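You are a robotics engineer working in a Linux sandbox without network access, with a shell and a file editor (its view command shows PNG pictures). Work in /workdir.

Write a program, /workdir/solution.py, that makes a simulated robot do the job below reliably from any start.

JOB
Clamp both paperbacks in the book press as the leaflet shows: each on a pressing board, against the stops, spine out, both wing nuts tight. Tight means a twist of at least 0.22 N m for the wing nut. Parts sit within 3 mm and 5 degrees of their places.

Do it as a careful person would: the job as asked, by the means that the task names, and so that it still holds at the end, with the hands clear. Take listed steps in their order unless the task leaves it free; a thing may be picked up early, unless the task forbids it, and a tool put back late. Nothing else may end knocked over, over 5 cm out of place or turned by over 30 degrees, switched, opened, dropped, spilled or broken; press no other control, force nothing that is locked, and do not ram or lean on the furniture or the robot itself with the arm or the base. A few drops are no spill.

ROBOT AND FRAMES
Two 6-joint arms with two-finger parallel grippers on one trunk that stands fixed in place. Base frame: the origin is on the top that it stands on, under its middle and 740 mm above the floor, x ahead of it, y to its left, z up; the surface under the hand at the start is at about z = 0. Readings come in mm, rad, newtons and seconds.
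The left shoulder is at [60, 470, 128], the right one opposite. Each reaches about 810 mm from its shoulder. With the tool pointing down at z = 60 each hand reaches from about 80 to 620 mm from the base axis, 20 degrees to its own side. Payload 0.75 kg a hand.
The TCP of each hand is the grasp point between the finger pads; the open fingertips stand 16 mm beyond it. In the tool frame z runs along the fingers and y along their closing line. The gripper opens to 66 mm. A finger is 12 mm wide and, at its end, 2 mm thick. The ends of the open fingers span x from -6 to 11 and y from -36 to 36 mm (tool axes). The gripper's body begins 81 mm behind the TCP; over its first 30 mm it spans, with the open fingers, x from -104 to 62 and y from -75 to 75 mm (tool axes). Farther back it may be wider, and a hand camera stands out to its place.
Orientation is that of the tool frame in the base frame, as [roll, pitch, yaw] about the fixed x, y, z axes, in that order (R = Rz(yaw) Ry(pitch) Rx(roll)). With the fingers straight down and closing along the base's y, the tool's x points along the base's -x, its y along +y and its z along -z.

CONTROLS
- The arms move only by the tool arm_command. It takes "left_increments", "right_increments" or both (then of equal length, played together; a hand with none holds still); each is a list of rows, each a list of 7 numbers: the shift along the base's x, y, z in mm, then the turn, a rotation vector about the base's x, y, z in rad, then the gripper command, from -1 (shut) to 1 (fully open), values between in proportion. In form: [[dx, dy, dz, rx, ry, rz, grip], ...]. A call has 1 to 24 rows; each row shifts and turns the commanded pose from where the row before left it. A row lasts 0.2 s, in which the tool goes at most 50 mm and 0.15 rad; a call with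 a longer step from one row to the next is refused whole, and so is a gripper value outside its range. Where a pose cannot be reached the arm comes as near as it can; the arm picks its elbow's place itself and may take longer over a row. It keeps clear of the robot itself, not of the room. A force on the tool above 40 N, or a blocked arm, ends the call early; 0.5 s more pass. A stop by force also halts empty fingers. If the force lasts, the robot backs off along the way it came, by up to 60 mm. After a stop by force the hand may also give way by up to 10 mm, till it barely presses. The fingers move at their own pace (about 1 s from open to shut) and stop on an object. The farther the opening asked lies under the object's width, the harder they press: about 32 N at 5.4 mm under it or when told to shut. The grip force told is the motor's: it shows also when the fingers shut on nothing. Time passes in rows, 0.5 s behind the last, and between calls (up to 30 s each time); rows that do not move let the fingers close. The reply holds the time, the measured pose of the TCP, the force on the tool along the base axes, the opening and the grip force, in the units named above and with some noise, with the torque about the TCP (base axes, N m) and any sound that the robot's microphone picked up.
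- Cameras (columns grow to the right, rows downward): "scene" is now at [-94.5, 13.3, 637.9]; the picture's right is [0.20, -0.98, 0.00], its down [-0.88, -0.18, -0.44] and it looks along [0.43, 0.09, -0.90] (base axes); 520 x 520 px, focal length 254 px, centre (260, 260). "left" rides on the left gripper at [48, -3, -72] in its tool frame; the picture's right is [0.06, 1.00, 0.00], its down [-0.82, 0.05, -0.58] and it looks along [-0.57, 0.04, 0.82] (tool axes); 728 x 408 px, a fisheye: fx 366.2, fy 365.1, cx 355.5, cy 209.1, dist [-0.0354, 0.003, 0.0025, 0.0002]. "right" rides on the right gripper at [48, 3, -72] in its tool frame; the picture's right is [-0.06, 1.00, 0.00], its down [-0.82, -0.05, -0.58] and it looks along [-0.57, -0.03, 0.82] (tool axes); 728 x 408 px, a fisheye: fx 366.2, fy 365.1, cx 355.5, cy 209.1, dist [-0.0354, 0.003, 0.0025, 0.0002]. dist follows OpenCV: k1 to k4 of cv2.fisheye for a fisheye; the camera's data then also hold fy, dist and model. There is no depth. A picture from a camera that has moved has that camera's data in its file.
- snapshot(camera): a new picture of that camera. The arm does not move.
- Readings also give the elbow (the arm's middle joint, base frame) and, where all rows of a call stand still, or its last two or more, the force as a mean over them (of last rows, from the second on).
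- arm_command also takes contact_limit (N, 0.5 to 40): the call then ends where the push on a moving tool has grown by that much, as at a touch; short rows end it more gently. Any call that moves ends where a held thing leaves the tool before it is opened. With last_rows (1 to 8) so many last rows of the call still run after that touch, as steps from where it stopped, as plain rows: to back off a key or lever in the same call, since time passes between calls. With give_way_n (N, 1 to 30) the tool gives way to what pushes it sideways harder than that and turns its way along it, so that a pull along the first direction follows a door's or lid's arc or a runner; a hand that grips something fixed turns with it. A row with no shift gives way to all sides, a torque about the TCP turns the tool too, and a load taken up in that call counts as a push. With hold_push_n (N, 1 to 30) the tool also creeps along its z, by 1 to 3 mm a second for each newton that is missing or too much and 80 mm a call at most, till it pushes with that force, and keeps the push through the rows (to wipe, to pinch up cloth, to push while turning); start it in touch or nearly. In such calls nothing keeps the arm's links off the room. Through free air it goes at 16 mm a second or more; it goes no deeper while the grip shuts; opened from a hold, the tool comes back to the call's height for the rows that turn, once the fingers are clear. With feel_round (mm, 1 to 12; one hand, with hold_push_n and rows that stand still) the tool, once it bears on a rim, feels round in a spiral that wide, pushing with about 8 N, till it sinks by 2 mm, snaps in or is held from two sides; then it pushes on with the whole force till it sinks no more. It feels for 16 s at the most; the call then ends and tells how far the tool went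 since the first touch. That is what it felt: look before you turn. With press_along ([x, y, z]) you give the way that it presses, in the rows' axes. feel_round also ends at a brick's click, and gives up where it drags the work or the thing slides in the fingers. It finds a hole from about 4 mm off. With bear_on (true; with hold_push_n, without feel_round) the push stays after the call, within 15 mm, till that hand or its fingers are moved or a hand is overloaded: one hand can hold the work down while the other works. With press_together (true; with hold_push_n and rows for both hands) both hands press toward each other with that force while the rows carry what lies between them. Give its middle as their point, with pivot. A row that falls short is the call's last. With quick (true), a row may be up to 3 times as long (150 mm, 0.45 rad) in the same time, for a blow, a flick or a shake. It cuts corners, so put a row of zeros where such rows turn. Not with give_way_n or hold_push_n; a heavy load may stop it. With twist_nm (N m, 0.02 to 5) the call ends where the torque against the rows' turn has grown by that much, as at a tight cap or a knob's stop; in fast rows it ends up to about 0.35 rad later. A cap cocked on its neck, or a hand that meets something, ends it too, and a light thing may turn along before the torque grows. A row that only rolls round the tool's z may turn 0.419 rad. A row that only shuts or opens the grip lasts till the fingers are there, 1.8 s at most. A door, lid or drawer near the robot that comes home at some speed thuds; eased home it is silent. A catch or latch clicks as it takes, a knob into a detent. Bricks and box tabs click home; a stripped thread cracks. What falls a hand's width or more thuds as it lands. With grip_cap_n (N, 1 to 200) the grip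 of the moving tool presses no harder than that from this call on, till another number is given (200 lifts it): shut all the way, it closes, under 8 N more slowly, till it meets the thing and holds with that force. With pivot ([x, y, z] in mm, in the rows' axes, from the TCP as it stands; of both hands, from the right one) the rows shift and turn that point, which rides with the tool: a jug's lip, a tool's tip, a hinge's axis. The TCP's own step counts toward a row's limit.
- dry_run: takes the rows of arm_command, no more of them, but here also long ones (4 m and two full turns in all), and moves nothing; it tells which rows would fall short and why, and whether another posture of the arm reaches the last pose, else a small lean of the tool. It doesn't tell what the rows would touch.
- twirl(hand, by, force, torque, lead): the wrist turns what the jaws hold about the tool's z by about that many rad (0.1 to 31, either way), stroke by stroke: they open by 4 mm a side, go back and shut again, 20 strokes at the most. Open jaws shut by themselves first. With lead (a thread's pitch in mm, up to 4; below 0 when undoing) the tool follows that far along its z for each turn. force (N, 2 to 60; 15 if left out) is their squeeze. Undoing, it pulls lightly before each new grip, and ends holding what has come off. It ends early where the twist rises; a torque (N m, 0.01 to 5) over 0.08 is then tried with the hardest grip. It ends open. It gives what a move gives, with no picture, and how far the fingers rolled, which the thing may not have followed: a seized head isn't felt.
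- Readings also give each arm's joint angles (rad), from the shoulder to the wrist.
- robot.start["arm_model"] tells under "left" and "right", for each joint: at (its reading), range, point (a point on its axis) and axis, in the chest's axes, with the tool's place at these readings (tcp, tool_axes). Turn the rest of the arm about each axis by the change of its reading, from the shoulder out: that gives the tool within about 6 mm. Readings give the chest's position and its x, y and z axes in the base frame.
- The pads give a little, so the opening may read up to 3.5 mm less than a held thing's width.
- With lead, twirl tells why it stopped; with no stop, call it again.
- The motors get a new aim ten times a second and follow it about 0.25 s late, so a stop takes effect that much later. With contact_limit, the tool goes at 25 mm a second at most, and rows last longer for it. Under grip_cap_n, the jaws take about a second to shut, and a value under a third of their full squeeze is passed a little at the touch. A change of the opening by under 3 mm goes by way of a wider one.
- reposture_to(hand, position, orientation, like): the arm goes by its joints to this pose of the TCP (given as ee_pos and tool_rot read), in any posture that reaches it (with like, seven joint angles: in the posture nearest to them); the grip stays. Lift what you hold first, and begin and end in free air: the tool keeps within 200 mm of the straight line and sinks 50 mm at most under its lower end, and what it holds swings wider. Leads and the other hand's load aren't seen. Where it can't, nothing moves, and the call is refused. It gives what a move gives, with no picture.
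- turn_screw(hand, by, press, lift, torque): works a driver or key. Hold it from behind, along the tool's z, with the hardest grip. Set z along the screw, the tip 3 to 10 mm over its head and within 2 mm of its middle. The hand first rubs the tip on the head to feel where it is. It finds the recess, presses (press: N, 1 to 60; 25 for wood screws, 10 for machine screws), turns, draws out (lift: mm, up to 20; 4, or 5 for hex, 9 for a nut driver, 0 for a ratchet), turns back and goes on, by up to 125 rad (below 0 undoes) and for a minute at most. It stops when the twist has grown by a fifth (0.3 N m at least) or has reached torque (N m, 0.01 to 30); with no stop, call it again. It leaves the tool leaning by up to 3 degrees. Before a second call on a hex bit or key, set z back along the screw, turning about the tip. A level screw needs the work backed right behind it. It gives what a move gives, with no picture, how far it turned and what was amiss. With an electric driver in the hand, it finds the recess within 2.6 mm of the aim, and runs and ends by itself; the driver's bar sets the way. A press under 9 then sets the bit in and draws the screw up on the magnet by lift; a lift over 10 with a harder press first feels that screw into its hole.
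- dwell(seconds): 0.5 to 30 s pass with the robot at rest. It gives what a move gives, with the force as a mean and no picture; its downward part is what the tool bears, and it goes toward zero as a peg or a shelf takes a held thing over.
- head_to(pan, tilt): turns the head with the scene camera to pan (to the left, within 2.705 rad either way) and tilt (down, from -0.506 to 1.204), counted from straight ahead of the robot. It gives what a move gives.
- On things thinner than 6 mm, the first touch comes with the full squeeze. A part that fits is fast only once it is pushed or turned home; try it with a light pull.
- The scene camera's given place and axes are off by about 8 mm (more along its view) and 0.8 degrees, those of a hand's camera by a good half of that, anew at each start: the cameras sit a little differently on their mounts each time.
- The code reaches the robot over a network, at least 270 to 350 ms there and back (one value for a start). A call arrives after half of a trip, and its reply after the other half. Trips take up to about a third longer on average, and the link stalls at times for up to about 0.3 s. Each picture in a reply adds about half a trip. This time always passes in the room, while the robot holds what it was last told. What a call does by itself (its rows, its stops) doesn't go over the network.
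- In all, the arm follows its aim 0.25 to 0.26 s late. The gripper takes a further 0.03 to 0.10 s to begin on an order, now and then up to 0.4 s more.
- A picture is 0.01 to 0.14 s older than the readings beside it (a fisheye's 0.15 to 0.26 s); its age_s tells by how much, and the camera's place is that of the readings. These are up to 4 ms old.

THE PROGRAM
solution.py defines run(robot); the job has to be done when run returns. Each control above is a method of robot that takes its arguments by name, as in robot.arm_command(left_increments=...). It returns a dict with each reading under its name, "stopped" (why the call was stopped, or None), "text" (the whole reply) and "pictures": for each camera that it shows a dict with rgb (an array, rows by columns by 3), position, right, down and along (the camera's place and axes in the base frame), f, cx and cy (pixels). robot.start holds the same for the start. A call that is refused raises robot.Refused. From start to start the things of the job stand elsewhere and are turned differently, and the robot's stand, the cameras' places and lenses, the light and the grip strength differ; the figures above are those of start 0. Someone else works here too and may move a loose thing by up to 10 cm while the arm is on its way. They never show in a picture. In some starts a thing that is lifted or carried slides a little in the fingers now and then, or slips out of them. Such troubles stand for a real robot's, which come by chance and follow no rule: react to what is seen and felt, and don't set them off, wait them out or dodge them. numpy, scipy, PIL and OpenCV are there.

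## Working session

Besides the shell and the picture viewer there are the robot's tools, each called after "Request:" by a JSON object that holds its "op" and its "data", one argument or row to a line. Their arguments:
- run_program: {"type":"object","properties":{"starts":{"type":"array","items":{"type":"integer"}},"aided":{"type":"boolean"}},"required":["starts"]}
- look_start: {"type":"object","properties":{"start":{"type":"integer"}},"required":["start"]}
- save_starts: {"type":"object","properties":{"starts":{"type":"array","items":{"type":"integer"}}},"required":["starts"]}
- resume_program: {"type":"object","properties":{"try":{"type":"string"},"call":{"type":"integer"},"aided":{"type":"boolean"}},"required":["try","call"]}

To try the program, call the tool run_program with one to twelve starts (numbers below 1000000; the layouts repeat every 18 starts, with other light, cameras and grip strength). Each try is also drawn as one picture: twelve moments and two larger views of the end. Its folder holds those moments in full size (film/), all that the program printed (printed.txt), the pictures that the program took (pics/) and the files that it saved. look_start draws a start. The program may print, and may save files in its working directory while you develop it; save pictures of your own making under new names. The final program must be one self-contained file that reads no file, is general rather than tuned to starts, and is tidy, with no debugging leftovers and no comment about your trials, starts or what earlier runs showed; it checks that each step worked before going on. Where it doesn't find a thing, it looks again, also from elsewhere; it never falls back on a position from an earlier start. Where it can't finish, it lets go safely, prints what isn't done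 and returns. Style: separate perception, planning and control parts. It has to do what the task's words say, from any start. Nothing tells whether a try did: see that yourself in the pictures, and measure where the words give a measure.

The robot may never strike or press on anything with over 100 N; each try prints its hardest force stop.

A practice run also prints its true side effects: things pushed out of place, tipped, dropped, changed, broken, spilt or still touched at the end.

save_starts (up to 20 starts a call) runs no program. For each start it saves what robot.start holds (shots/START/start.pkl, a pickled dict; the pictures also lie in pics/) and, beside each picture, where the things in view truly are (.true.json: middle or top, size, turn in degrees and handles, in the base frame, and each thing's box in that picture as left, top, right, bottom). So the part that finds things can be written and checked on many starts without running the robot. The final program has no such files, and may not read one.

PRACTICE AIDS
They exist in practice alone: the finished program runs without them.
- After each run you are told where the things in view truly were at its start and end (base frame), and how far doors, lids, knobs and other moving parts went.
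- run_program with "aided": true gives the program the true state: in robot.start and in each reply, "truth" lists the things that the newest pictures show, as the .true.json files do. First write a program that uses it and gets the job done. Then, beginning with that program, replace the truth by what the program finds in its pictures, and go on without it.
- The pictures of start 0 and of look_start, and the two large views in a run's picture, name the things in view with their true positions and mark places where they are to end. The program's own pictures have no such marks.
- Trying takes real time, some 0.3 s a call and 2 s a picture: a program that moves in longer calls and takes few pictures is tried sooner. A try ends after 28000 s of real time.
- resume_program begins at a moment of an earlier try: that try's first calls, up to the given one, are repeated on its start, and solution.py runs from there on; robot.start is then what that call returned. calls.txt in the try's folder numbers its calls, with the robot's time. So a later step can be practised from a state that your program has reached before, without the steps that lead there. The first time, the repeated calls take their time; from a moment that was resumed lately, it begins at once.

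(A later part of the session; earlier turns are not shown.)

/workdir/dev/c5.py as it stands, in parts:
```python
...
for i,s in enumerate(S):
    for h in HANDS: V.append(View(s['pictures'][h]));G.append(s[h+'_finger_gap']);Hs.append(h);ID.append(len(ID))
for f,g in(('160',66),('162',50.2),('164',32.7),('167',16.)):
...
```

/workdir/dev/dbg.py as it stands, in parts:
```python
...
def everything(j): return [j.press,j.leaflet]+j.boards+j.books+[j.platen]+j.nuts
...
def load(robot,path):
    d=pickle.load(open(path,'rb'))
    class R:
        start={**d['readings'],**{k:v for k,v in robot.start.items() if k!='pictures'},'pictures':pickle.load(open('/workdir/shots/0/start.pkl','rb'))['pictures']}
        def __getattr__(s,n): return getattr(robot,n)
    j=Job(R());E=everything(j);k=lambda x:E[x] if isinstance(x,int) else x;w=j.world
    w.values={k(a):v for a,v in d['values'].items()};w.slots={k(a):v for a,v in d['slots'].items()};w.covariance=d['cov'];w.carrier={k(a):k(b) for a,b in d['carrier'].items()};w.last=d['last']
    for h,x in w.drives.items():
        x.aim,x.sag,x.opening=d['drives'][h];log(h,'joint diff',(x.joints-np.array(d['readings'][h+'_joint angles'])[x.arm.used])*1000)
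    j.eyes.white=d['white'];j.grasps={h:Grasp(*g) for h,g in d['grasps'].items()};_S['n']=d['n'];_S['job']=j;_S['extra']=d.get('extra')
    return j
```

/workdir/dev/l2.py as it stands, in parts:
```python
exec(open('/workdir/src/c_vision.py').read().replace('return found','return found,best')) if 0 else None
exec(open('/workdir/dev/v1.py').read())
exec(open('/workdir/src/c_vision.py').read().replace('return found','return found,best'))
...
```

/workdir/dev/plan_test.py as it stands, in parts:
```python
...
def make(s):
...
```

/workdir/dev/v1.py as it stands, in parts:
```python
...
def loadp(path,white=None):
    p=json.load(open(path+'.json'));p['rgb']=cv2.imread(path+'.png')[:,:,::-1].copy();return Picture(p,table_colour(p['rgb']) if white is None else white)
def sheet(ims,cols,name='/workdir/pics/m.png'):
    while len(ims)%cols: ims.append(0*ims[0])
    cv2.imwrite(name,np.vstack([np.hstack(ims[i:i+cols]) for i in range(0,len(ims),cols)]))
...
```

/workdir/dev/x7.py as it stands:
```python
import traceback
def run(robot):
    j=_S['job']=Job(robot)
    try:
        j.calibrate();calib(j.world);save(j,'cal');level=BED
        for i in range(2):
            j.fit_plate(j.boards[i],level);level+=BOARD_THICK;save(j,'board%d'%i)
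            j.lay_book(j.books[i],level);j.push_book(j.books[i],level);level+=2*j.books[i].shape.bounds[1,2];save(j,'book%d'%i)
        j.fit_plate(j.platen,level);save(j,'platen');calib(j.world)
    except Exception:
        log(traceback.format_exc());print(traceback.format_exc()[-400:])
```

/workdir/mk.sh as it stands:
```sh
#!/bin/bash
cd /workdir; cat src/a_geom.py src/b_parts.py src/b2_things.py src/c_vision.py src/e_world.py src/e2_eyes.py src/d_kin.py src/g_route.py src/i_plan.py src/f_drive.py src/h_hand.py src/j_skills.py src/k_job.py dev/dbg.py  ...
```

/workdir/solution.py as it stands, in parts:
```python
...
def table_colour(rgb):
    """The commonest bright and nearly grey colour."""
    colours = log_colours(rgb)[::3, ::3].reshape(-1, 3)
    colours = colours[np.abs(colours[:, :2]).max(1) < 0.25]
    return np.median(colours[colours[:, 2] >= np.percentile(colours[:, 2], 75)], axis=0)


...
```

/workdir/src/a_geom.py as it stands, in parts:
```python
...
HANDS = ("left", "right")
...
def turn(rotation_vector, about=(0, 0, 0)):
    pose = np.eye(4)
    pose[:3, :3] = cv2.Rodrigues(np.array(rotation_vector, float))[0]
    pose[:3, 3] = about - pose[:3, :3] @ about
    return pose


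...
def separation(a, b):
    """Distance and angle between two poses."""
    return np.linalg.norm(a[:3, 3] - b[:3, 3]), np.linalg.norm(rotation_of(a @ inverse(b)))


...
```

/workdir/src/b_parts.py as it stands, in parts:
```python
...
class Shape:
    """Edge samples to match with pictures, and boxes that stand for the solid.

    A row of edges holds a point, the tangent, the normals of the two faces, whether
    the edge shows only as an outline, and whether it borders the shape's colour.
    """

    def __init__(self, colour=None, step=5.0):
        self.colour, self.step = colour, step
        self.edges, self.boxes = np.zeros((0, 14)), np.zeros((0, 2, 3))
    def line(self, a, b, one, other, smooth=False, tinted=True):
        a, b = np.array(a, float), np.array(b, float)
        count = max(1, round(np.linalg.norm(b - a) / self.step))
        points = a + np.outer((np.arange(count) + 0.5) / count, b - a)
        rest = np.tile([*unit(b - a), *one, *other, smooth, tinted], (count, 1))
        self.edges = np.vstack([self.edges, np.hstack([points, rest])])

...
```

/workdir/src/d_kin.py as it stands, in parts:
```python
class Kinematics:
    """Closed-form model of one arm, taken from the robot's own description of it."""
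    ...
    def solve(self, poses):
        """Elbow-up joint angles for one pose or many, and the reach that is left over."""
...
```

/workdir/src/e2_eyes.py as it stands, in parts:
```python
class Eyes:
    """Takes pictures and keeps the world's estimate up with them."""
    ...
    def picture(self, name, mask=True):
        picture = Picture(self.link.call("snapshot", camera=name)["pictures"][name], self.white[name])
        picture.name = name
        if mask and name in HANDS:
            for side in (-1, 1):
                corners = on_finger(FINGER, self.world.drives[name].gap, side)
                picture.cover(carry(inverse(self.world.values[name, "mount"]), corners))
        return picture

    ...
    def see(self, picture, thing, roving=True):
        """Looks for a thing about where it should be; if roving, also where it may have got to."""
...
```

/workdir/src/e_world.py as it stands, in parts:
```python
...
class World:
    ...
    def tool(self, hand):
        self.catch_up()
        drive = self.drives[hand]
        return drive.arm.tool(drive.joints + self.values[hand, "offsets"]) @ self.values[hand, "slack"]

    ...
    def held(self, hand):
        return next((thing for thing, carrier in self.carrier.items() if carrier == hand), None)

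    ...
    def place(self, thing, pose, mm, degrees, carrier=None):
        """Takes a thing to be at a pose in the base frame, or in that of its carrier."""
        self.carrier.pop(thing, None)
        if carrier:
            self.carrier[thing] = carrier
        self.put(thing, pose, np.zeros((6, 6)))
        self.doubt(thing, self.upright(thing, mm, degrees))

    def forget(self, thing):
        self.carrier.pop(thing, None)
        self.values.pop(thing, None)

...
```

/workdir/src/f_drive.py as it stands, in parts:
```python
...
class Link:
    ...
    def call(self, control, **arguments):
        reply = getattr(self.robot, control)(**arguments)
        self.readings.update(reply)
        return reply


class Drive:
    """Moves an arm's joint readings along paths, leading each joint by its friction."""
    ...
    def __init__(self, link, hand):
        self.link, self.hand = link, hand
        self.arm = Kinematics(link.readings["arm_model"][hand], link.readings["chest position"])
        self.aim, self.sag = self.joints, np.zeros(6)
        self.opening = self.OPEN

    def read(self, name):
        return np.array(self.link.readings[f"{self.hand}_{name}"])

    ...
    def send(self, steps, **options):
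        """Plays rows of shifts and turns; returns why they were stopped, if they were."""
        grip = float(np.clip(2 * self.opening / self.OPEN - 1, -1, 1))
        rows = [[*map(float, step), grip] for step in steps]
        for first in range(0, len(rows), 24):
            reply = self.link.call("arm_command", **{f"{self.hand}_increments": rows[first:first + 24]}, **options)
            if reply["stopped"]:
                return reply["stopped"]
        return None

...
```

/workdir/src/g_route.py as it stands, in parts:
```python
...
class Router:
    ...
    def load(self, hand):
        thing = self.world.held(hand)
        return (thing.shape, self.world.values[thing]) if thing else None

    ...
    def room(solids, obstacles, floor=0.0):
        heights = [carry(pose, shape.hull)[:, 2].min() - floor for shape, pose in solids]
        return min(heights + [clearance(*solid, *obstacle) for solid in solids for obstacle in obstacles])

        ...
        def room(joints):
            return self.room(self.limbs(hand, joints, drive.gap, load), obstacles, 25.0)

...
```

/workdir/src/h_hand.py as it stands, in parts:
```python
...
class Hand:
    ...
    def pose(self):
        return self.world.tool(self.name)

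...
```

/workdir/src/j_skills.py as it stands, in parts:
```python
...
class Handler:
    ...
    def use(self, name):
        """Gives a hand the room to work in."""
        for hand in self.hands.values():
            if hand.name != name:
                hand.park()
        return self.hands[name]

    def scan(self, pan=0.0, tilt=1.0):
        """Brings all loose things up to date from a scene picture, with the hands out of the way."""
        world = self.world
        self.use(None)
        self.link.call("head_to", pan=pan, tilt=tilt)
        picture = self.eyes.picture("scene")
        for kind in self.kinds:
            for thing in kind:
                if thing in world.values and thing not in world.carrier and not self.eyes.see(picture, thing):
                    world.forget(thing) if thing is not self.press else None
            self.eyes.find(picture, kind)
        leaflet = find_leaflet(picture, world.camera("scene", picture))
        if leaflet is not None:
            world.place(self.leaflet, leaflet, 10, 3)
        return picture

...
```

```bash
cd /workdir; python - <<'E'
p='src/j_skills.py';s=open(p).read()
s=s.replace('''        for hand in self.hands.values():
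            if hand.name != name:
                hand.park()
        return self.hands[name]
''','''        self.hands[HANDS[name == "left"]].park()
        return self.hands[name]

    def park(self):
        for hand in self.hands.values():
            hand.park()
''').replace("self.use(None)","self.park()")
s=s.replace('''                if thing in world.values and thing not in world.carrier and not self.eyes.see(picture, thing):
                    world.forget(thing) if thing is not self.press else None
''','''                loose = thing in world.values and thing not in world.carrier
                if loose and not self.eyes.see(picture, thing) and thing is not self.press:
                    world.forget(thing)
''')
open(p,'w').write(s)
E
cat > dev/mock.py <<'E'
import sys;args=sys.argv[1:];__name__='x'
exec(open('/workdir/dev/plan_test.py').read())
VERB=args and args[0]=='-v'
if VERB:
    args=args[1:]
    def log(*a): print(*a)
class Mock:
    Refused=Exception
    def __init__(s,k):
        s.start=pickle.load(open(f'/workdir/shots/{k}/start.pkl','rb'));s.r={a:b for a,b in s.start.items() if a!='pictures'};s.k=k;s.rows=0;s.calls=0
        s.arm={h:Kinematics(s.r['arm_model'][h],s.r['chest position']) for h in HANDS}
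        s.T={h:s.arm[h].tool(np.array(s.r[h+'_joint angles'])[s.arm[h].used]) for h in HANDS}
    def arm_command(s,**k):
        s.calls+=1
        for h in HANDS:
            rows=k.get(h+'_increments',[]);assert len(rows)<=24
            for r in rows:
                s.rows+=1;assert np.linalg.norm(r[:3])<=50 and np.linalg.norm(r[3:6])<=.419,r
                T=turn(r[3:6])@s.T[h];T[:3,3]=s.T[h][:3,3]+r[:3];s.T[h]=T
                q,sp=s.arm[h].solve(T)
                if sp<0 or s.arm[h].room(q)<0: print('  OUT OF REACH',h,sp,q,sys._getframe(5).f_code.co_name)
                s.r[h+'_joint angles']=list(np.insert(q,2,0));g=33*(r[6]+1)
                if g<1:
                    j=_S['job'];w=j.world;th=w.held(h)
                    g=j.grasps[h].width if th else min([(np.dot((1,60),separation(w.pose(t)@x.pose,T)),x.width) for t in w.things for x in t.grasps])[1]
                s.r[h+'_finger_gap']=g
        return dict(s.r)
    def head_to(s,**k): return dict(s.r)
    def dwell(s,**k): return dict(s.r)
    def snapshot(s,camera): s.calls+=1;return dict(stopped=None,pictures=s.start['pictures'])
Drive.BAND=Drive.BAND*1e-6
class FP:
    def __init__(s,n): s.name=n;s.given_pose=np.eye(4)
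Eyes.picture=lambda s,n,**k:(s.link.call('snapshot',camera=n),FP(n))[1];Eyes.see=lambda s,p,t,**k:True;Eyes.check_fingers=lambda s,h:True
def _f(s,p,things):
    j=_S['job'];E=everything(j)
    for t in things:
        if t not in s.world.values: s.world.place(t,_S['w0'].values[_S['E0'][E.index(t)]],1,1)
Eyes.find=_f
def find_leaflet(p,c): return _S['w0'].values[_S['E0'][1]]
def save(*a):pass
if os.path.exists('/workdir/dev/mock_extra.py'): exec(open('/workdir/dev/mock_extra.py').read())
for k in map(int,args):
    j0,bare=make(k);_S['w0']=j0.world;_S['E0']=everything(j0);Eyes.bare_table=lambda s,p:bare
    m=Mock(k);t=time.time();run(m);print('start',k,'calls',m.calls,'rows',m.rows,'%.0fs'%(time.time()-t),flush=True)
E
cat > mock.sh <<'E'
#!/bin/bash
export OMP_NUM_THREADS=1 OPENBLAS_NUM_THREADS=1
(python /workdir/dev/mock.py 0 1 2 3 4 5 6 7 8 > /tmp/a.txt 2>&1 & python /workdir/dev/mock.py 9 10 11 12 13 14 15 16 17 > /tmp/b.txt 2>&1; wait); cat /tmp/a.txt /tmp/b.txt
E
chmod +x mock.sh; ./mk.sh dev/x7.py; OMP_NUM_THREADS=1 python dev/mock.py 0 1
```

```text
start 0 calls 249 rows 1609 8s
start 1 calls 181 rows 1220 6s
```

Request:
{"op": "run_program", "data": {
  "starts": [0,1]
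}}

```text
start 0: the program ran to its end; ended at 141 s after 57 calls; force stops 0; side effects: press board is still touched; picture: runs/010_start0/film.png
truly, at the start (base frame, mm): press base middle [178.0, 136.0, 67.0], turned -178.0 degrees; pressing board middle [237.0, 388.0, 27.0], turned -94.0 degrees; green paperback middle [348.0, -121.0, 61.0], turned -93.0 degrees; pressing board middle [355.0, 379.0, 27.0], turned -94.0 degrees; pink paperback middle [345.0, -176.0, 61.0], turned -93.0 degrees; press platen middle [201.0, -199.0, 43.0], turned -93.0 degrees; wing nut middle [300.0, -273.0, 20.0], turned 11.0 degrees; wing nut middle [396.0, -305.0, 20.0], turned -133.0 degrees; press parts holder middle [289.0, -204.0, 15.0], turned -93.0 degrees; book press leaflet middle [556.0, -6.0, 133.0], turned -93.0 degrees; chalk packet middle [630.0, -385.0, 70.0], turned -93.0 degrees; eraser packet middle [630.0, -385.0, 42.0], turned -88.0 degrees; staple packet middle [630.0, -385.0, 14.0], turned -91.0 degrees; book pocket packet middle [610.0, -505.0, 85.0], turned -88.0 degrees; board rest middle [296.0, 384.0, 11.0], turned -94.0 degrees; carbon paper packet middle [610.0, -505.0, 51.0], turned -91.0 degrees
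truly, at the end (base frame, mm): press base middle [178.0, 136.0, 67.0], turned -178.0 degrees; pressing board middle [179.0, 135.0, 106.0], turned 2.0 degrees; green paperback middle [348.0, -121.0, 61.0], turned -93.0 degrees; pressing board middle [355.0, 379.0, 27.0], turned -94.0 degrees; pink paperback middle [345.0, -176.0, 61.0], turned -93.0 degrees; press platen middle [201.0, -199.0, 43.0], turned -93.0 degrees; wing nut middle [300.0, -273.0, 20.0], turned 11.0 degrees; wing nut middle [396.0, -305.0, 20.0], turned -133.0 degrees; board rest middle [296.0, 384.0, 11.0], turned -94.0 degrees; book press leaflet middle [556.0, -6.0, 133.0], turned -93.0 degrees; press parts holder middle [289.0, -204.0, 15.0], turned -93.0 degrees; book pocket packet middle [610.0, -505.0, 85.0], turned -88.0 degrees; carbon paper packet middle [610.0, -505.0, 51.0], turned -91.0 degrees
j,'board%d'%i)
    ~~~~~~~~~~~^^^^^^^^^^^^^^^^^^^
  File "solution.py", line 1570, in fit_plate
    require(hole_levels().max() < level + 7, f"the {plate.name} sticks on the studs")
    ~~~~~~~^^^^^^^^^^^^^^^^^^^^^^^^^^^^^^^^^^^^^^^^^^^^^^^^^^^^^^^^^^^^^^^^^^^^^^^^^^
  File "solution.py", line 1365, in require
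    raise Trouble(complaint)
<run_path>.Trouble: the pressing board sticks on the studs

start 1: the program ran to its end; ended at 144 s after 62 calls; force stops 0; side effects: none; picture: runs/010_start1/film.png
truly, at the start (base frame, mm): press base middle [214.0, 77.0, 67.0], turned -13.0 degrees; pressing board middle [273.0, 468.0, 27.0], turned -107.0 degrees; green paperback middle [410.0, -85.0, 61.0], turned -90.0 degrees; pressing board middle [386.0, 434.0, 27.0], turned -107.0 degrees; pink paperback middle [410.0, -140.0, 61.0], turned -90.0 degrees; press platen middle [267.0, -170.0, 43.0], turned -90.0 degrees; wing nut middle [372.0, -249.0, 20.0], turned 60.0 degrees; wing nut middle [459.0, -239.0, 20.0], turned -152.0 degrees; press parts holder middle [355.0, -170.0, 15.0], turned -90.0 degrees; book press leaflet middle [622.0, 133.0, 133.0], turned -91.0 degrees; chalk packet middle [680.0, -335.0, 70.0], turned -93.0 degrees; eraser packet middle [680.0, -335.0, 42.0], turned -88.0 degrees; staple packet middle [680.0, -335.0, 14.0], turned -91.0 degrees; book pocket packet middle [660.0, -455.0, 85.0], turned -88.0 degrees; carbon paper packet middle [660.0, -455.0, 51.0], turned -91.0 degrees; board rest middle [329.0, 451.0, 11.0], turned -107.0 degrees
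truly, at the end (base frame, mm): press base middle [214.0, 77.0, 67.0], turned -13.0 degrees; pressing board middle [214.0, 77.0, 55.0], turned 167.0 degrees; green paperback middle [410.0, -85.0, 61.0], turned -90.0 degrees; pressing board middle [386.0, 434.0, 27.0], turned -107.0 degrees; pink paperback middle [410.0, -140.0, 61.0], turned -90.0 degrees; press platen middle [267.0, -170.0, 43.0], turned -90.0 degrees; wing nut middle [372.0, -249.0, 20.0], turned 60.0 degrees; wing nut middle [459.0, -239.0, 20.0], turned -152.0 degrees; press parts holder middle [355.0, -170.0, 15.0], turned -90.0 degrees; board rest middle [329.0, 451.0, 11.0], turned -107.0 degrees
)
    ~~~~~~~~~~~^^^^^^^^^^^^^^^^^^^
  File "solution.py", line 1576, in fit_plate
    require(np.abs(hole_levels() - height).max() < 2.5, f"the {plate.name} doesn't lie flat")
    ~~~~~~~^^^^^^^^^^^^^^^^^^^^^^^^^^^^^^^^^^^^^^^^^^^^^^^^^^^^^^^^^^^^^^^^^^^^^^^^^^^^^^^^^^
  File "solution.py", line 1365, in require
    raise Trouble(complaint)
<run_path>.Trouble: the pressing board doesn't lie flat
```

```bash
cd /workdir; cut -c1-200 runs/010_start0/log.txt | grep -v "^ *$" | head -120
```

```text
[  8]  see left press OK (484 0.90 0.39) chi 1 d [-5.7  6.3 -7.   0.1 -1.4 -3. ] at [177.9 133.4  66.5] yaw -179.6 up [ 0.   0.  57.3] 
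[ 11]  see left press OK (535 0.87 0.34) chi 4 d [-2.5 -7.4  3.5  0.6 -0.3  0.1] at [179.4 137.3  66.5] yaw -177.3 up [-0.1  0.  57.3] 
[ 13]  see left press OK (373 0.88 0.46) chi 3 d [-0.3  2.4  1.7 -0.  -0.2 -0.3] at [180.  137.6  66.5] yaw -177.5 up [-0.1  0.  57.3] 
[ 16]  see right press FAIL (410 0.37 0.27) (386 0.36 0.07) chi 12 d [ -1.4  -5.7 -14.8  -1.4  -1.5  -3. ] at [180.  137.6  66.5] yaw -177.5 up [-0.1  0.  57.3] 
[ 19]  see right press OK (345 0.92 0.47) chi 4 d [ 6.   5.6  4.2 -0.6 -2.9 -2.8] at [180.4 136.8  66.5] yaw -177.5 up [-0.1 -0.  57.3] 
[ 22]  see right press OK (391 0.86 0.28) chi 0 d [-0.4 -0.7 -0.2  0.  -0.2 -0.1] at [180.6 136.9  66.5] yaw -177.4 up [-0.1 -0.  57.3] 
[ 24]  see right press OK (401 0.86 0.25) chi 1 d [-0.2 -0.3 -0.4 -0.1 -0.  -0. ] at [180.6 136.9  66.5] yaw -177.4 up [-0.1 -0.  57.3] 
[ 24] left off [-0.   0.1 -0.4 -1.8  0.7  2.9] sd [0.3 0.3 0.4 0.2 0.3 0.4] mount [-0.8  3.1 -1.4 -0.4 -0.1 -0.1] slack [ 0. -0.  0. -0.  0. -0.]
[ 24] right off [ 0.8  0.6  0.1 -1.5 -1.4 -2.8] sd [0.3 0.4 0.8 0.3 0.5 0.5] mount [ 5.4 -0.8 -1.   0.1  0.2 -0.6] slack [ 0.4  0.3 -0.4  0.1 -0.  -0.1]
[ 24] scene [-0.3 -0.2 -0.4 -0.1  0.  -0. ]
[ 24] SAVED cal call 24
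[ 24] PLAN pressing board places 0 0.0s ('left', 'grasp', [0], 'final', array([ 180.6,  136.9,   48. ,    0.1,    0. , -177.4]))
[ 28]  see left pressing board OK (189 0.99 0.67) chi 5 d [-2.7 -7.1  6.7 -0.7  1.7  0. ] at [237.1 390.9  27.6] yaw 85.8 up [-0.3  0.2 57.3] 
[ 30]  see left pressing board OK (186 0.97 0.66) chi 0 d [0.3 0.  0.3 0.1 0.1 0.1] at [237.2 391.1  27.8] yaw 85.8 up [-0.2  0.2 57.3] 
[ 32]  see left pressing board OK (166 0.98 0.65) chi 1 d [ 0.4  0.6 -0.2  0.   0.   0.1] at [236.9 391.4  27.9] yaw 85.8 up [-0.2  0.2 57.3] 
[ 36]  see left pressing board OK (66 0.86 0.48) chi 0 d [ 0.3 -0.6  0.8 -0.2 -0.  -0.4] at [236.7 391.3  65.4] yaw 85.3 up [-0.2  0.1 57.3] held [-0.4 -0.1  1.  -0.3 -0.2 -0.1]
[ 40]  see left pressing board OK (67 0.94 0.31) chi 0 d [ 0.   0.1 -0.1 -0.2 -0.   0. ] at [184.1 136.5 172.1] yaw -178.0 up [ 3.  -1.4 57.2] held [-0.4 -0.1  0.9 -0.5 -0.2 -0. ]
[ 40]  see left press OK (77 0.82 0.48) chi 3 d [ 1.4 -2.3  1.  -0.4 -0.5 -0.5] at [179.7 137.1  66.5] yaw -177.5 up [-0.1 -0.  57.3] 
[ 42]  see left pressing board OK (67 0.90 0.31) chi 0 d [ 0.   0.  -0.1 -0.1  0.   0. ] at [179.3 136.4 148.9] yaw -177.7 up [ 0.1  0.1 57.3] held [-0.4 -0.1  0.9 -0.5 -0.2 -0. ]
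[ 42]  see left press OK (66 0.91 0.69) chi 4 d [-0.3  0.1  1.   0.7 -0.   0.2] at [179.6 137.3  66.5] yaw -177.5 up [-0.1 -0.  57.3] 
[ 47]  see left pressing board OK (67 0.90 0.31) chi 0 d [ 0.   0.  -0.1 -0.1  0.1  0. ] at [180.  137.3 143.3] yaw -177.6 up [-0.3  0.3 57.3] held [-0.4 -0.1  0.8 -0.6 -0.2 -0. ]
[ 47]  see left press OK (65 0.97 0.69) chi 2 d [-0.9 -0.7 -0.1  0.1  0.2  0.2] at [179.6 137.4  66.5] yaw -177.5 up [-0.1 -0.1 57.3] 
[ 53]  see left pressing board OK (67 0.94 0.30) chi 1 d [ 0.   0.1 -0.2 -0.2  0.1  0. ] at [180.4 136.7 134.8] yaw -177.7 up [ 0.  -0.1 57.3] held [-0.4 -0.1  0.8 -0.7 -0.1 -0. ]
[ 53]  see left press OK (94 0.91 0.37) chi 0 d [ 0.1  0.1 -0.1  0.   0.1  0.2] at [179.5 137.4  66.5] yaw -177.5 up [-0.1 -0.1 57.3] 
[ 53] wiggled left at [264.8 140.1 146.8] err [ 1.1 -1.   0.6] [ 0.1  0.2 -0.3] F [ 4.5 -7.9  3.4] T [0.43 0.02 0.02] gap 39.8 31.9
[ 53] holes [130.1 130.7] [ -1.    0.6 130.4  -0.1  -0.2  -0.3]
[ 55]  see left pressing board OK (61 0.90 0.33) chi 2 d [ 0.   0.  -0.3 -0.1  0.1  0. ] at [179.7 136.9 115.9] yaw -177.3 up [ 0.1 -0.1 57.3] held [-0.4 -0.   0.8 -0.7 -0.1 -0. ]
[ 55] lower left at [263.9 141.  127.8] err [ 0.3 -0.2  1.8] [0.  0.2 0.2] F [ 2.5 -2.   5. ] T [0.33 0.15 0.  ] gap 39.8 32.0
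[ 55] holes [111.1 111.8] [ -0.2   0.4 111.4  -0.   -0.2   0.2]
[ 57]  see left pressing board OK (61 0.92 0.36) chi 2 d [ 0.1 -0.2  0.1 -0.1 -0.1 -0.1] at [179.7 136.4 106.1] yaw -177.3 up [-0.4  0.6 57.3] held [-0.3 -0.1  0.8 -0.8 -0.1 -0. ]
[ 57] lower left at [263.9 140.6 118.8] err [ 0.2 -0.6 13.6] [-0.7 -0.4  0.1] F [ 0.9 -0.1 25. ] T [ 0.7   0.29 -0.12] gap 39.8 31.9
[ 57] holes [102.1 101.1] [ -0.2   1.  101.6   0.7   0.3   0.1]
[ 57] Traceback (most recent call last):
  File "solution.py", line 1714, in run
    j.fit_plate(j.boards[i],level);level+=BOARD_THICK;save(j,'board%d'%i)
    ~~~~~~~~~~~^^^^^^^^^^^^^^^^^^^
  File "solution.py", line 1570, in fit_plate
    require(hole_levels().max() < level + 7, f"the {plate.name} sticks on the studs")
    ~~~~~~~^^^^^^^^^^^^^^^^^^^^^^^^^^^^^^^^^^^^^^^^^^^^^^^^^^^^^^^^^^^^^^^^^^^^^^^^^^
  File "solution.py", line 1365, in require
    raise Trouble(complaint)
<run_path>.Trouble: the pressing board sticks on the studs
```

```bash
cd /workdir; cut -c1-200 runs/010_start1/log.txt | grep -v "^ *$" | sed -n '1,9p;24,46p'
```

```text
[  8]  see left press OK (423 0.89 0.50) chi 1 d [-1.3 -7.  -2.3  0.3 -0.3 -4.9] at [215.6  73.6  66.5] yaw -15.7 up [-0.  -0.  57.3] 
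[ 11]  see left press OK (472 0.88 0.46) chi 3 d [-4.5  7.5  2.6 -0.4  0.   0.4] at [213.9  78.3  66.5] yaw -13.2 up [-0.  -0.  57.3] 
[ 13]  see left press OK (427 0.74 0.26) (427 0.74 0.26) chi 3 d [-0.3 -2.   0.2  0.1  0.1  0.5] at [213.1  77.5  66.5] yaw -13.0 up [-0.1 -0.  57.3] 
[ 16]  see right press OK (397 0.87 0.39) chi 1 d [ 5.2  1.9 -1.6  0.2 -1.2 -1. ] at [211.6  77.1  66.5] yaw -13.2 up [-0.1 -0.  57.3] 
[ 19]  see right press OK (282 0.89 0.36) chi 3 d [-1.8 -0.3  2.2  0.3  0.4  0.5] at [212.9  77.2  66.5] yaw -13.0 up [-0.1 -0.  57.3] 
[ 22]  see right press OK (414 0.88 0.28) chi 3 d [ 0.  -0.1  0.5 -0.2  0.2  0.6] at [213.9  77.6  66.5] yaw -12.8 up [-0.1 -0.  57.3] 
[ 22] left off [-0.  -0.2 -0.  -0.   0.1  3.8] sd [0.3 0.3 0.5 0.2 0.3 0.4] mount [ 5.5 -1.5  5.  -0.4  0.3 -0.1] slack [ 0.  0.  0. -0. -0.  0.]
[ 22] right off [-0.4 -0.1 -0.2  0.9  0.5 -1. ] sd [0.3 0.4 0.7 0.3 0.4 0.5] mount [-1.9  4.3 -2.   0.2 -0.1 -0.3] slack [-0.1  0.6  0.4  0.1 -0.   0.3]
[ 22] scene [-0.3 -0.3 -1.3 -0.1  0.1 -0.1]
[ 51] wiggled left at [128.6  98.1 148.4] err [ 0.3  1.2 -0.3] [ 0.6  4.5 -0.1] F [  1.1 -12.    3.4] T [0.34 0.17 0.08] gap 39.6 32.5
[ 51] holes [129.4 115.3] [ -1.8   0.9 122.3  -0.4   4.5  -0.1]
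[ 53]  see left pressing board OK (119 0.96 0.41) chi 0 d [-0.  -0.  -0.1 -0.   0.1  0. ] at [214.   77.4 115.2] yaw -12.7 up [ 0.1  0.3 57.3] held [ -5.    0.1 -25.7   0.1  15.9   0. ]
[ 53] lower left at [127.8  96.8 130.2] err [-0.6 -0.   1.7] [-0.3  0.2  0.1] F [-0.4 -3.3  6.2] T [0.33 0.17 0.14] gap 39.6 32.5
[ 53] holes [111.  110.5] [ -0.6  -0.2 110.7  -0.3   0.2   0.1]
[ 55]  see left pressing board OK (116 0.95 0.42) chi 1 d [-0.  -0.  -0.1  0.   0.1 -0. ] at [215.   78.5  92.9] yaw -12.7 up [-0.1 -0.1 57.3] held [ -5.    0.1 -25.7   0.2  16.    0. ]
[ 55] lower left at [128.6  97.8 107.8] err [0.3 0.9 0.1] [0.1 0.1 0.1] F [0.4 2.8 1.9] T [-0.09  0.15 -0.03] gap 39.6 32.6
[ 55] holes [88.6 88.3] [ 0.   1.1 88.5  0.1  0.1  0.1]
[ 57]  see left pressing board OK (99 0.88 0.43) chi 1 d [-0.   0.1 -0.1 -0.2  0.1  0. ] at [214.6  79.3  74.5] yaw -12.6 up [-0.1 -0.  57.3] held [ -5.    0.1 -25.8   0.1  16.    0. ]
[ 57] lower left at [128.2  98.5  89.2] err [-0.2  1.6  2.3] [-0.   0.   0.2] F [ 1.5 -3.8  5.4] T [0.34 0.14 0.11] gap 39.6 32.5
[ 57] holes [70.1 70. ] [-0.6  1.8 70.  -0.   0.   0.2]
[ 59]  see left pressing board OK (99 0.92 0.36) chi 1 d [-0.  -0.  -0.1  0.1  0.1 -0. ] at [214.1  78.   56. ] yaw -12.6 up [-0.1  0.2 57.3] held [ -5.    0.1 -25.8   0.1  16.    0. ]
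[ 59] lower left at [127.8  97.3  70.6] err [-0.7  0.4  4.4] [-0.3 -0.   0.2] F [-0.5 -4.5 10.8] T [0.62 0.1  0.19] gap 39.6 32.9
[ 59] holes [51.4 51.6] [-0.7  0.4 51.5 -0.3 -0.1  0.2]
[ 62]  see left pressing board OK (155 0.97 0.38) chi 3 d [-0.7  0.6  2.7  0.   0.2  0. ] at [214.2  78.   53.4] yaw -12.8 up [ 0.1 -0.1 57.3] 
[ 62]  see left press OK (295 0.88 0.45) chi 4 d [-0.3  0.1 -1.7  0.1  0.1 -0.1] at [214.6  77.5  66.5] yaw -12.8 up [-0.1 -0.1 57.3] 
[ 62] seated [-0.   0.2 50.4 -0.1  0.1  0.1]
[ 62] Traceback (most recent call last):
  File "solution.py", line 1714, in run
    j.fit_plate(j.boards[i],level);level+=BOARD_THICK;save(j,'board%d'%i)
    ~~~~~~~~~~~^^^^^^^^^^^^^^^^^^^
  File "solution.py", line 1576, in fit_plate
    require(np.abs(hole_levels() - height).max() < 2.5, f"the {plate.name} doesn't lie flat")
```

```bash
cd /workdir; cut -c1-220 runs/010_start1/log.txt | sed -n '15,24p'; python - <<'E'
import cv2,numpy as np,glob
a=[cv2.imread('/workdir/runs/010_start0/ov_0057_left.jpg'),cv2.imread('/workdir/runs/010_start0/ov_0016_right.jpg'),cv2.imread('/workdir/runs/010_start1/ov_0051_left.jpg'),cv2.imread('/workdir/runs/010_start1/ov_0062_left.jpg')]
cv2.imwrite('/workdir/pics/m.png',np.vstack([np.hstack(a[:2]),np.hstack(a[2:])]))
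E
```

```text
[ 36]  see left pressing board OK (78 0.90 0.58) (78 0.90 0.59) chi 31 d [-0.   0.4 -7.6  0.1  5.2  0.3] at [273.4 467.2  57.3] yaw 73.9 up [ 1.6  5.4 57. ] held [-0.5  1.  -9.3  0.7  5.2  0.5]
[ 38]  see left pressing board OK (78 0.49 0.17) (132 0.93 0.48) chi 2222 d [-0.7 -0.5 -9.  -0.2  5.8 -0.3] at [214.4  72.3 154.3] yaw -14.0 up [ 6.7 -1.1 56.9] held [ -2.4   0.6 -18.1   0.4  11.    0.3]
[ 38]  see left press OK (70 0.83 0.64) chi 1 d [ 0.9  1.3  0.  -0.   0.1  0.3] at [214.6  77.5  66.5] yaw -12.8 up [-0.1 -0.  57.3] 
[ 41]  see left pressing board OK (132 0.98 0.46) chi 0 d [-0.   0.  -0.1  0.1  0.1 -0. ] at [214.1  76.7 149.5] yaw -12.7 up [-0.1 -0.  57.3] held [ -2.5   0.6 -18.2   0.5  11.1   0.2]
[ 41]  see left press OK (62 0.85 0.58) chi 0 d [-0.3  0.1 -0.3 -0.   0.2  0.1] at [214.6  77.6  66.5] yaw -12.8 up [-0.1 -0.  57.3] 
[ 46]  see left pressing board OK (132 0.98 0.44) chi 1 d [-0.   0.  -0.1 -0.   0.1  0. ] at [213.9  77.9 141.7] yaw -12.8 up [ 0.  -0.1 57.3] held [ -2.5   0.6 -18.2   0.5  11.1   0.2]
[ 46]  see left press OK (53 0.85 0.66) chi 1 d [ 0.2  0.6  0.  -0.2  0.1 -0.1] at [214.8  77.6  66.5] yaw -12.8 up [-0.1 -0.  57.3] 
[ 51]  see left pressing board OK (131 0.44 0.09) (126 0.96 0.46) chi 2494 d [-0.6 -0.5 -7.9 -0.3  4.8 -0.3] at [213.6  77.7 126.5] yaw -12.9 up [ 4.6 -0.9 57.1] held [ -5.    0.1 -25.7   0.2  15.9   0. ]
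[ 51]  see left press OK (92 0.73 0.68) (88 0.69 0.68) chi 3 d [ 0.1 -0.9 -0.3  0.3  0.4 -0. ] at [214.7  77.4  66.5] yaw -12.8 up [-0.1 -0.  57.3] 
[ 51] wiggled left at [128.6  98.1 148.4] err [ 0.3  1.2 -0.3] [ 0.6  4.5 -0.1] F [  1.1 -12.    3.4] T [0.34 0.17 0.08] gap 39.6 32.5
```

View /workdir/pics/m.png

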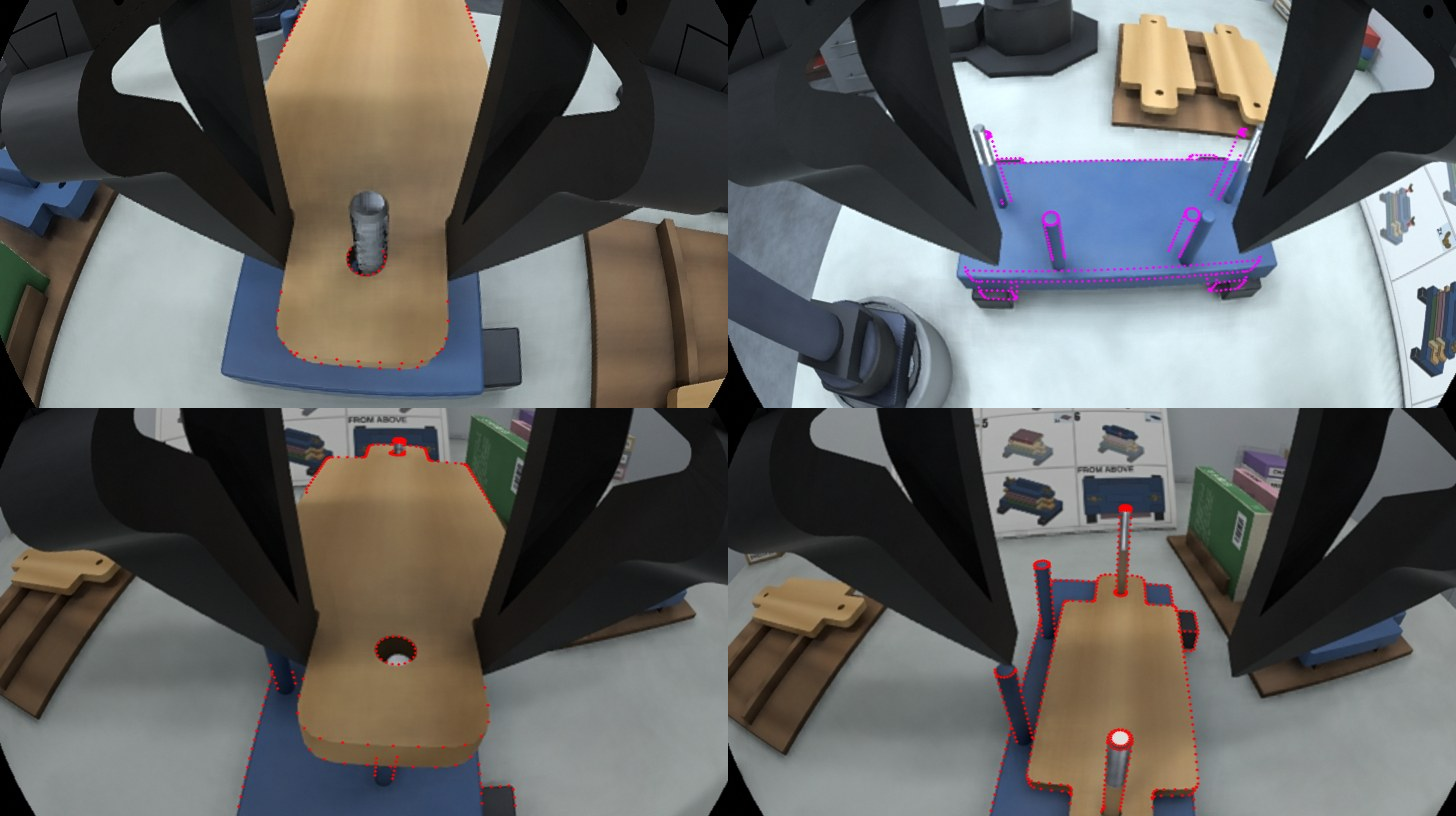

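```bash
cd /workdir; cat > dev/col.py <<'E'
exec(open('/workdir/dev/v1.py').read())
U=[];C=[]
for s in range(18):
    for cam in('left','right','scene'):
        p=loadp(f'shots/{s}/pics/000_{cam}');c=p.colours[p.clear>0];g=cv2.Laplacian(cv2.GaussianBlur(p.image,(0,0),1),-1);m=(np.abs(g).max(2)<3)[p.clear>0]
        U.append(c[m][::3]);C.append(p.image[p.clear>0][m][::3])
for r in glob.glob('runs/010_start*'):
    for cam in('left','right'):
        fs=sorted(glob.glob(r+f'/pics/*{cam}.png'));w=table_colour(cv2.imread(fs[0])[:,:,::-1])
        for f in fs[2:6]:
            p=loadp(f[:-4],w);U.append(p.colours[p.clear>0][::8]);C.append(p.image[p.clear>0][::8])
U=np.vstack(U);C=np.vstack(C);ims=[]
for lo,hi in((-0.6,1),(-1.4,-.6),(-2.6,-1.4)):
    m=(U[:,2]>lo)&(U[:,2]<hi);x=np.clip(((U[m,0]+1.2)*200).astype(int),0,479);y=np.clip(((1.0-U[m,1])*200).astype(int),0,599)
    n=np.zeros((600,480));S=np.zeros((600,480,3));np.add.at(n,(y,x),1);np.add.at(S,(y,x),C[m])
    im=S/np.maximum(n,1)[...,None];im=im/np.maximum(im.max(2,keepdims=True),1)*np.clip(np.log1p(n)/3,0,1)[...,None]*255
    im=np.uint8(im[:,:,::-1]).copy()
    for k in range(-10,11,2):
        cv2.line(im,(240+20*k,195),(240+20*k,205),(255,255,255));cv2.putText(im,'%.1f'%(k/10),(228+20*k,10),0,.3,(255,255,255))
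    for k in range(-20,11,2):
        cv2.line(im,(235,200-20*k),(245,200-20*k),(255,255,255));cv2.putText(im,'%.1f'%(k/10),(0,203-20*k),0,.3,(255,255,255))
    ims.append(im)
sheet(ims,3)
E
python dev/col.py
```

```text
(no output)
```

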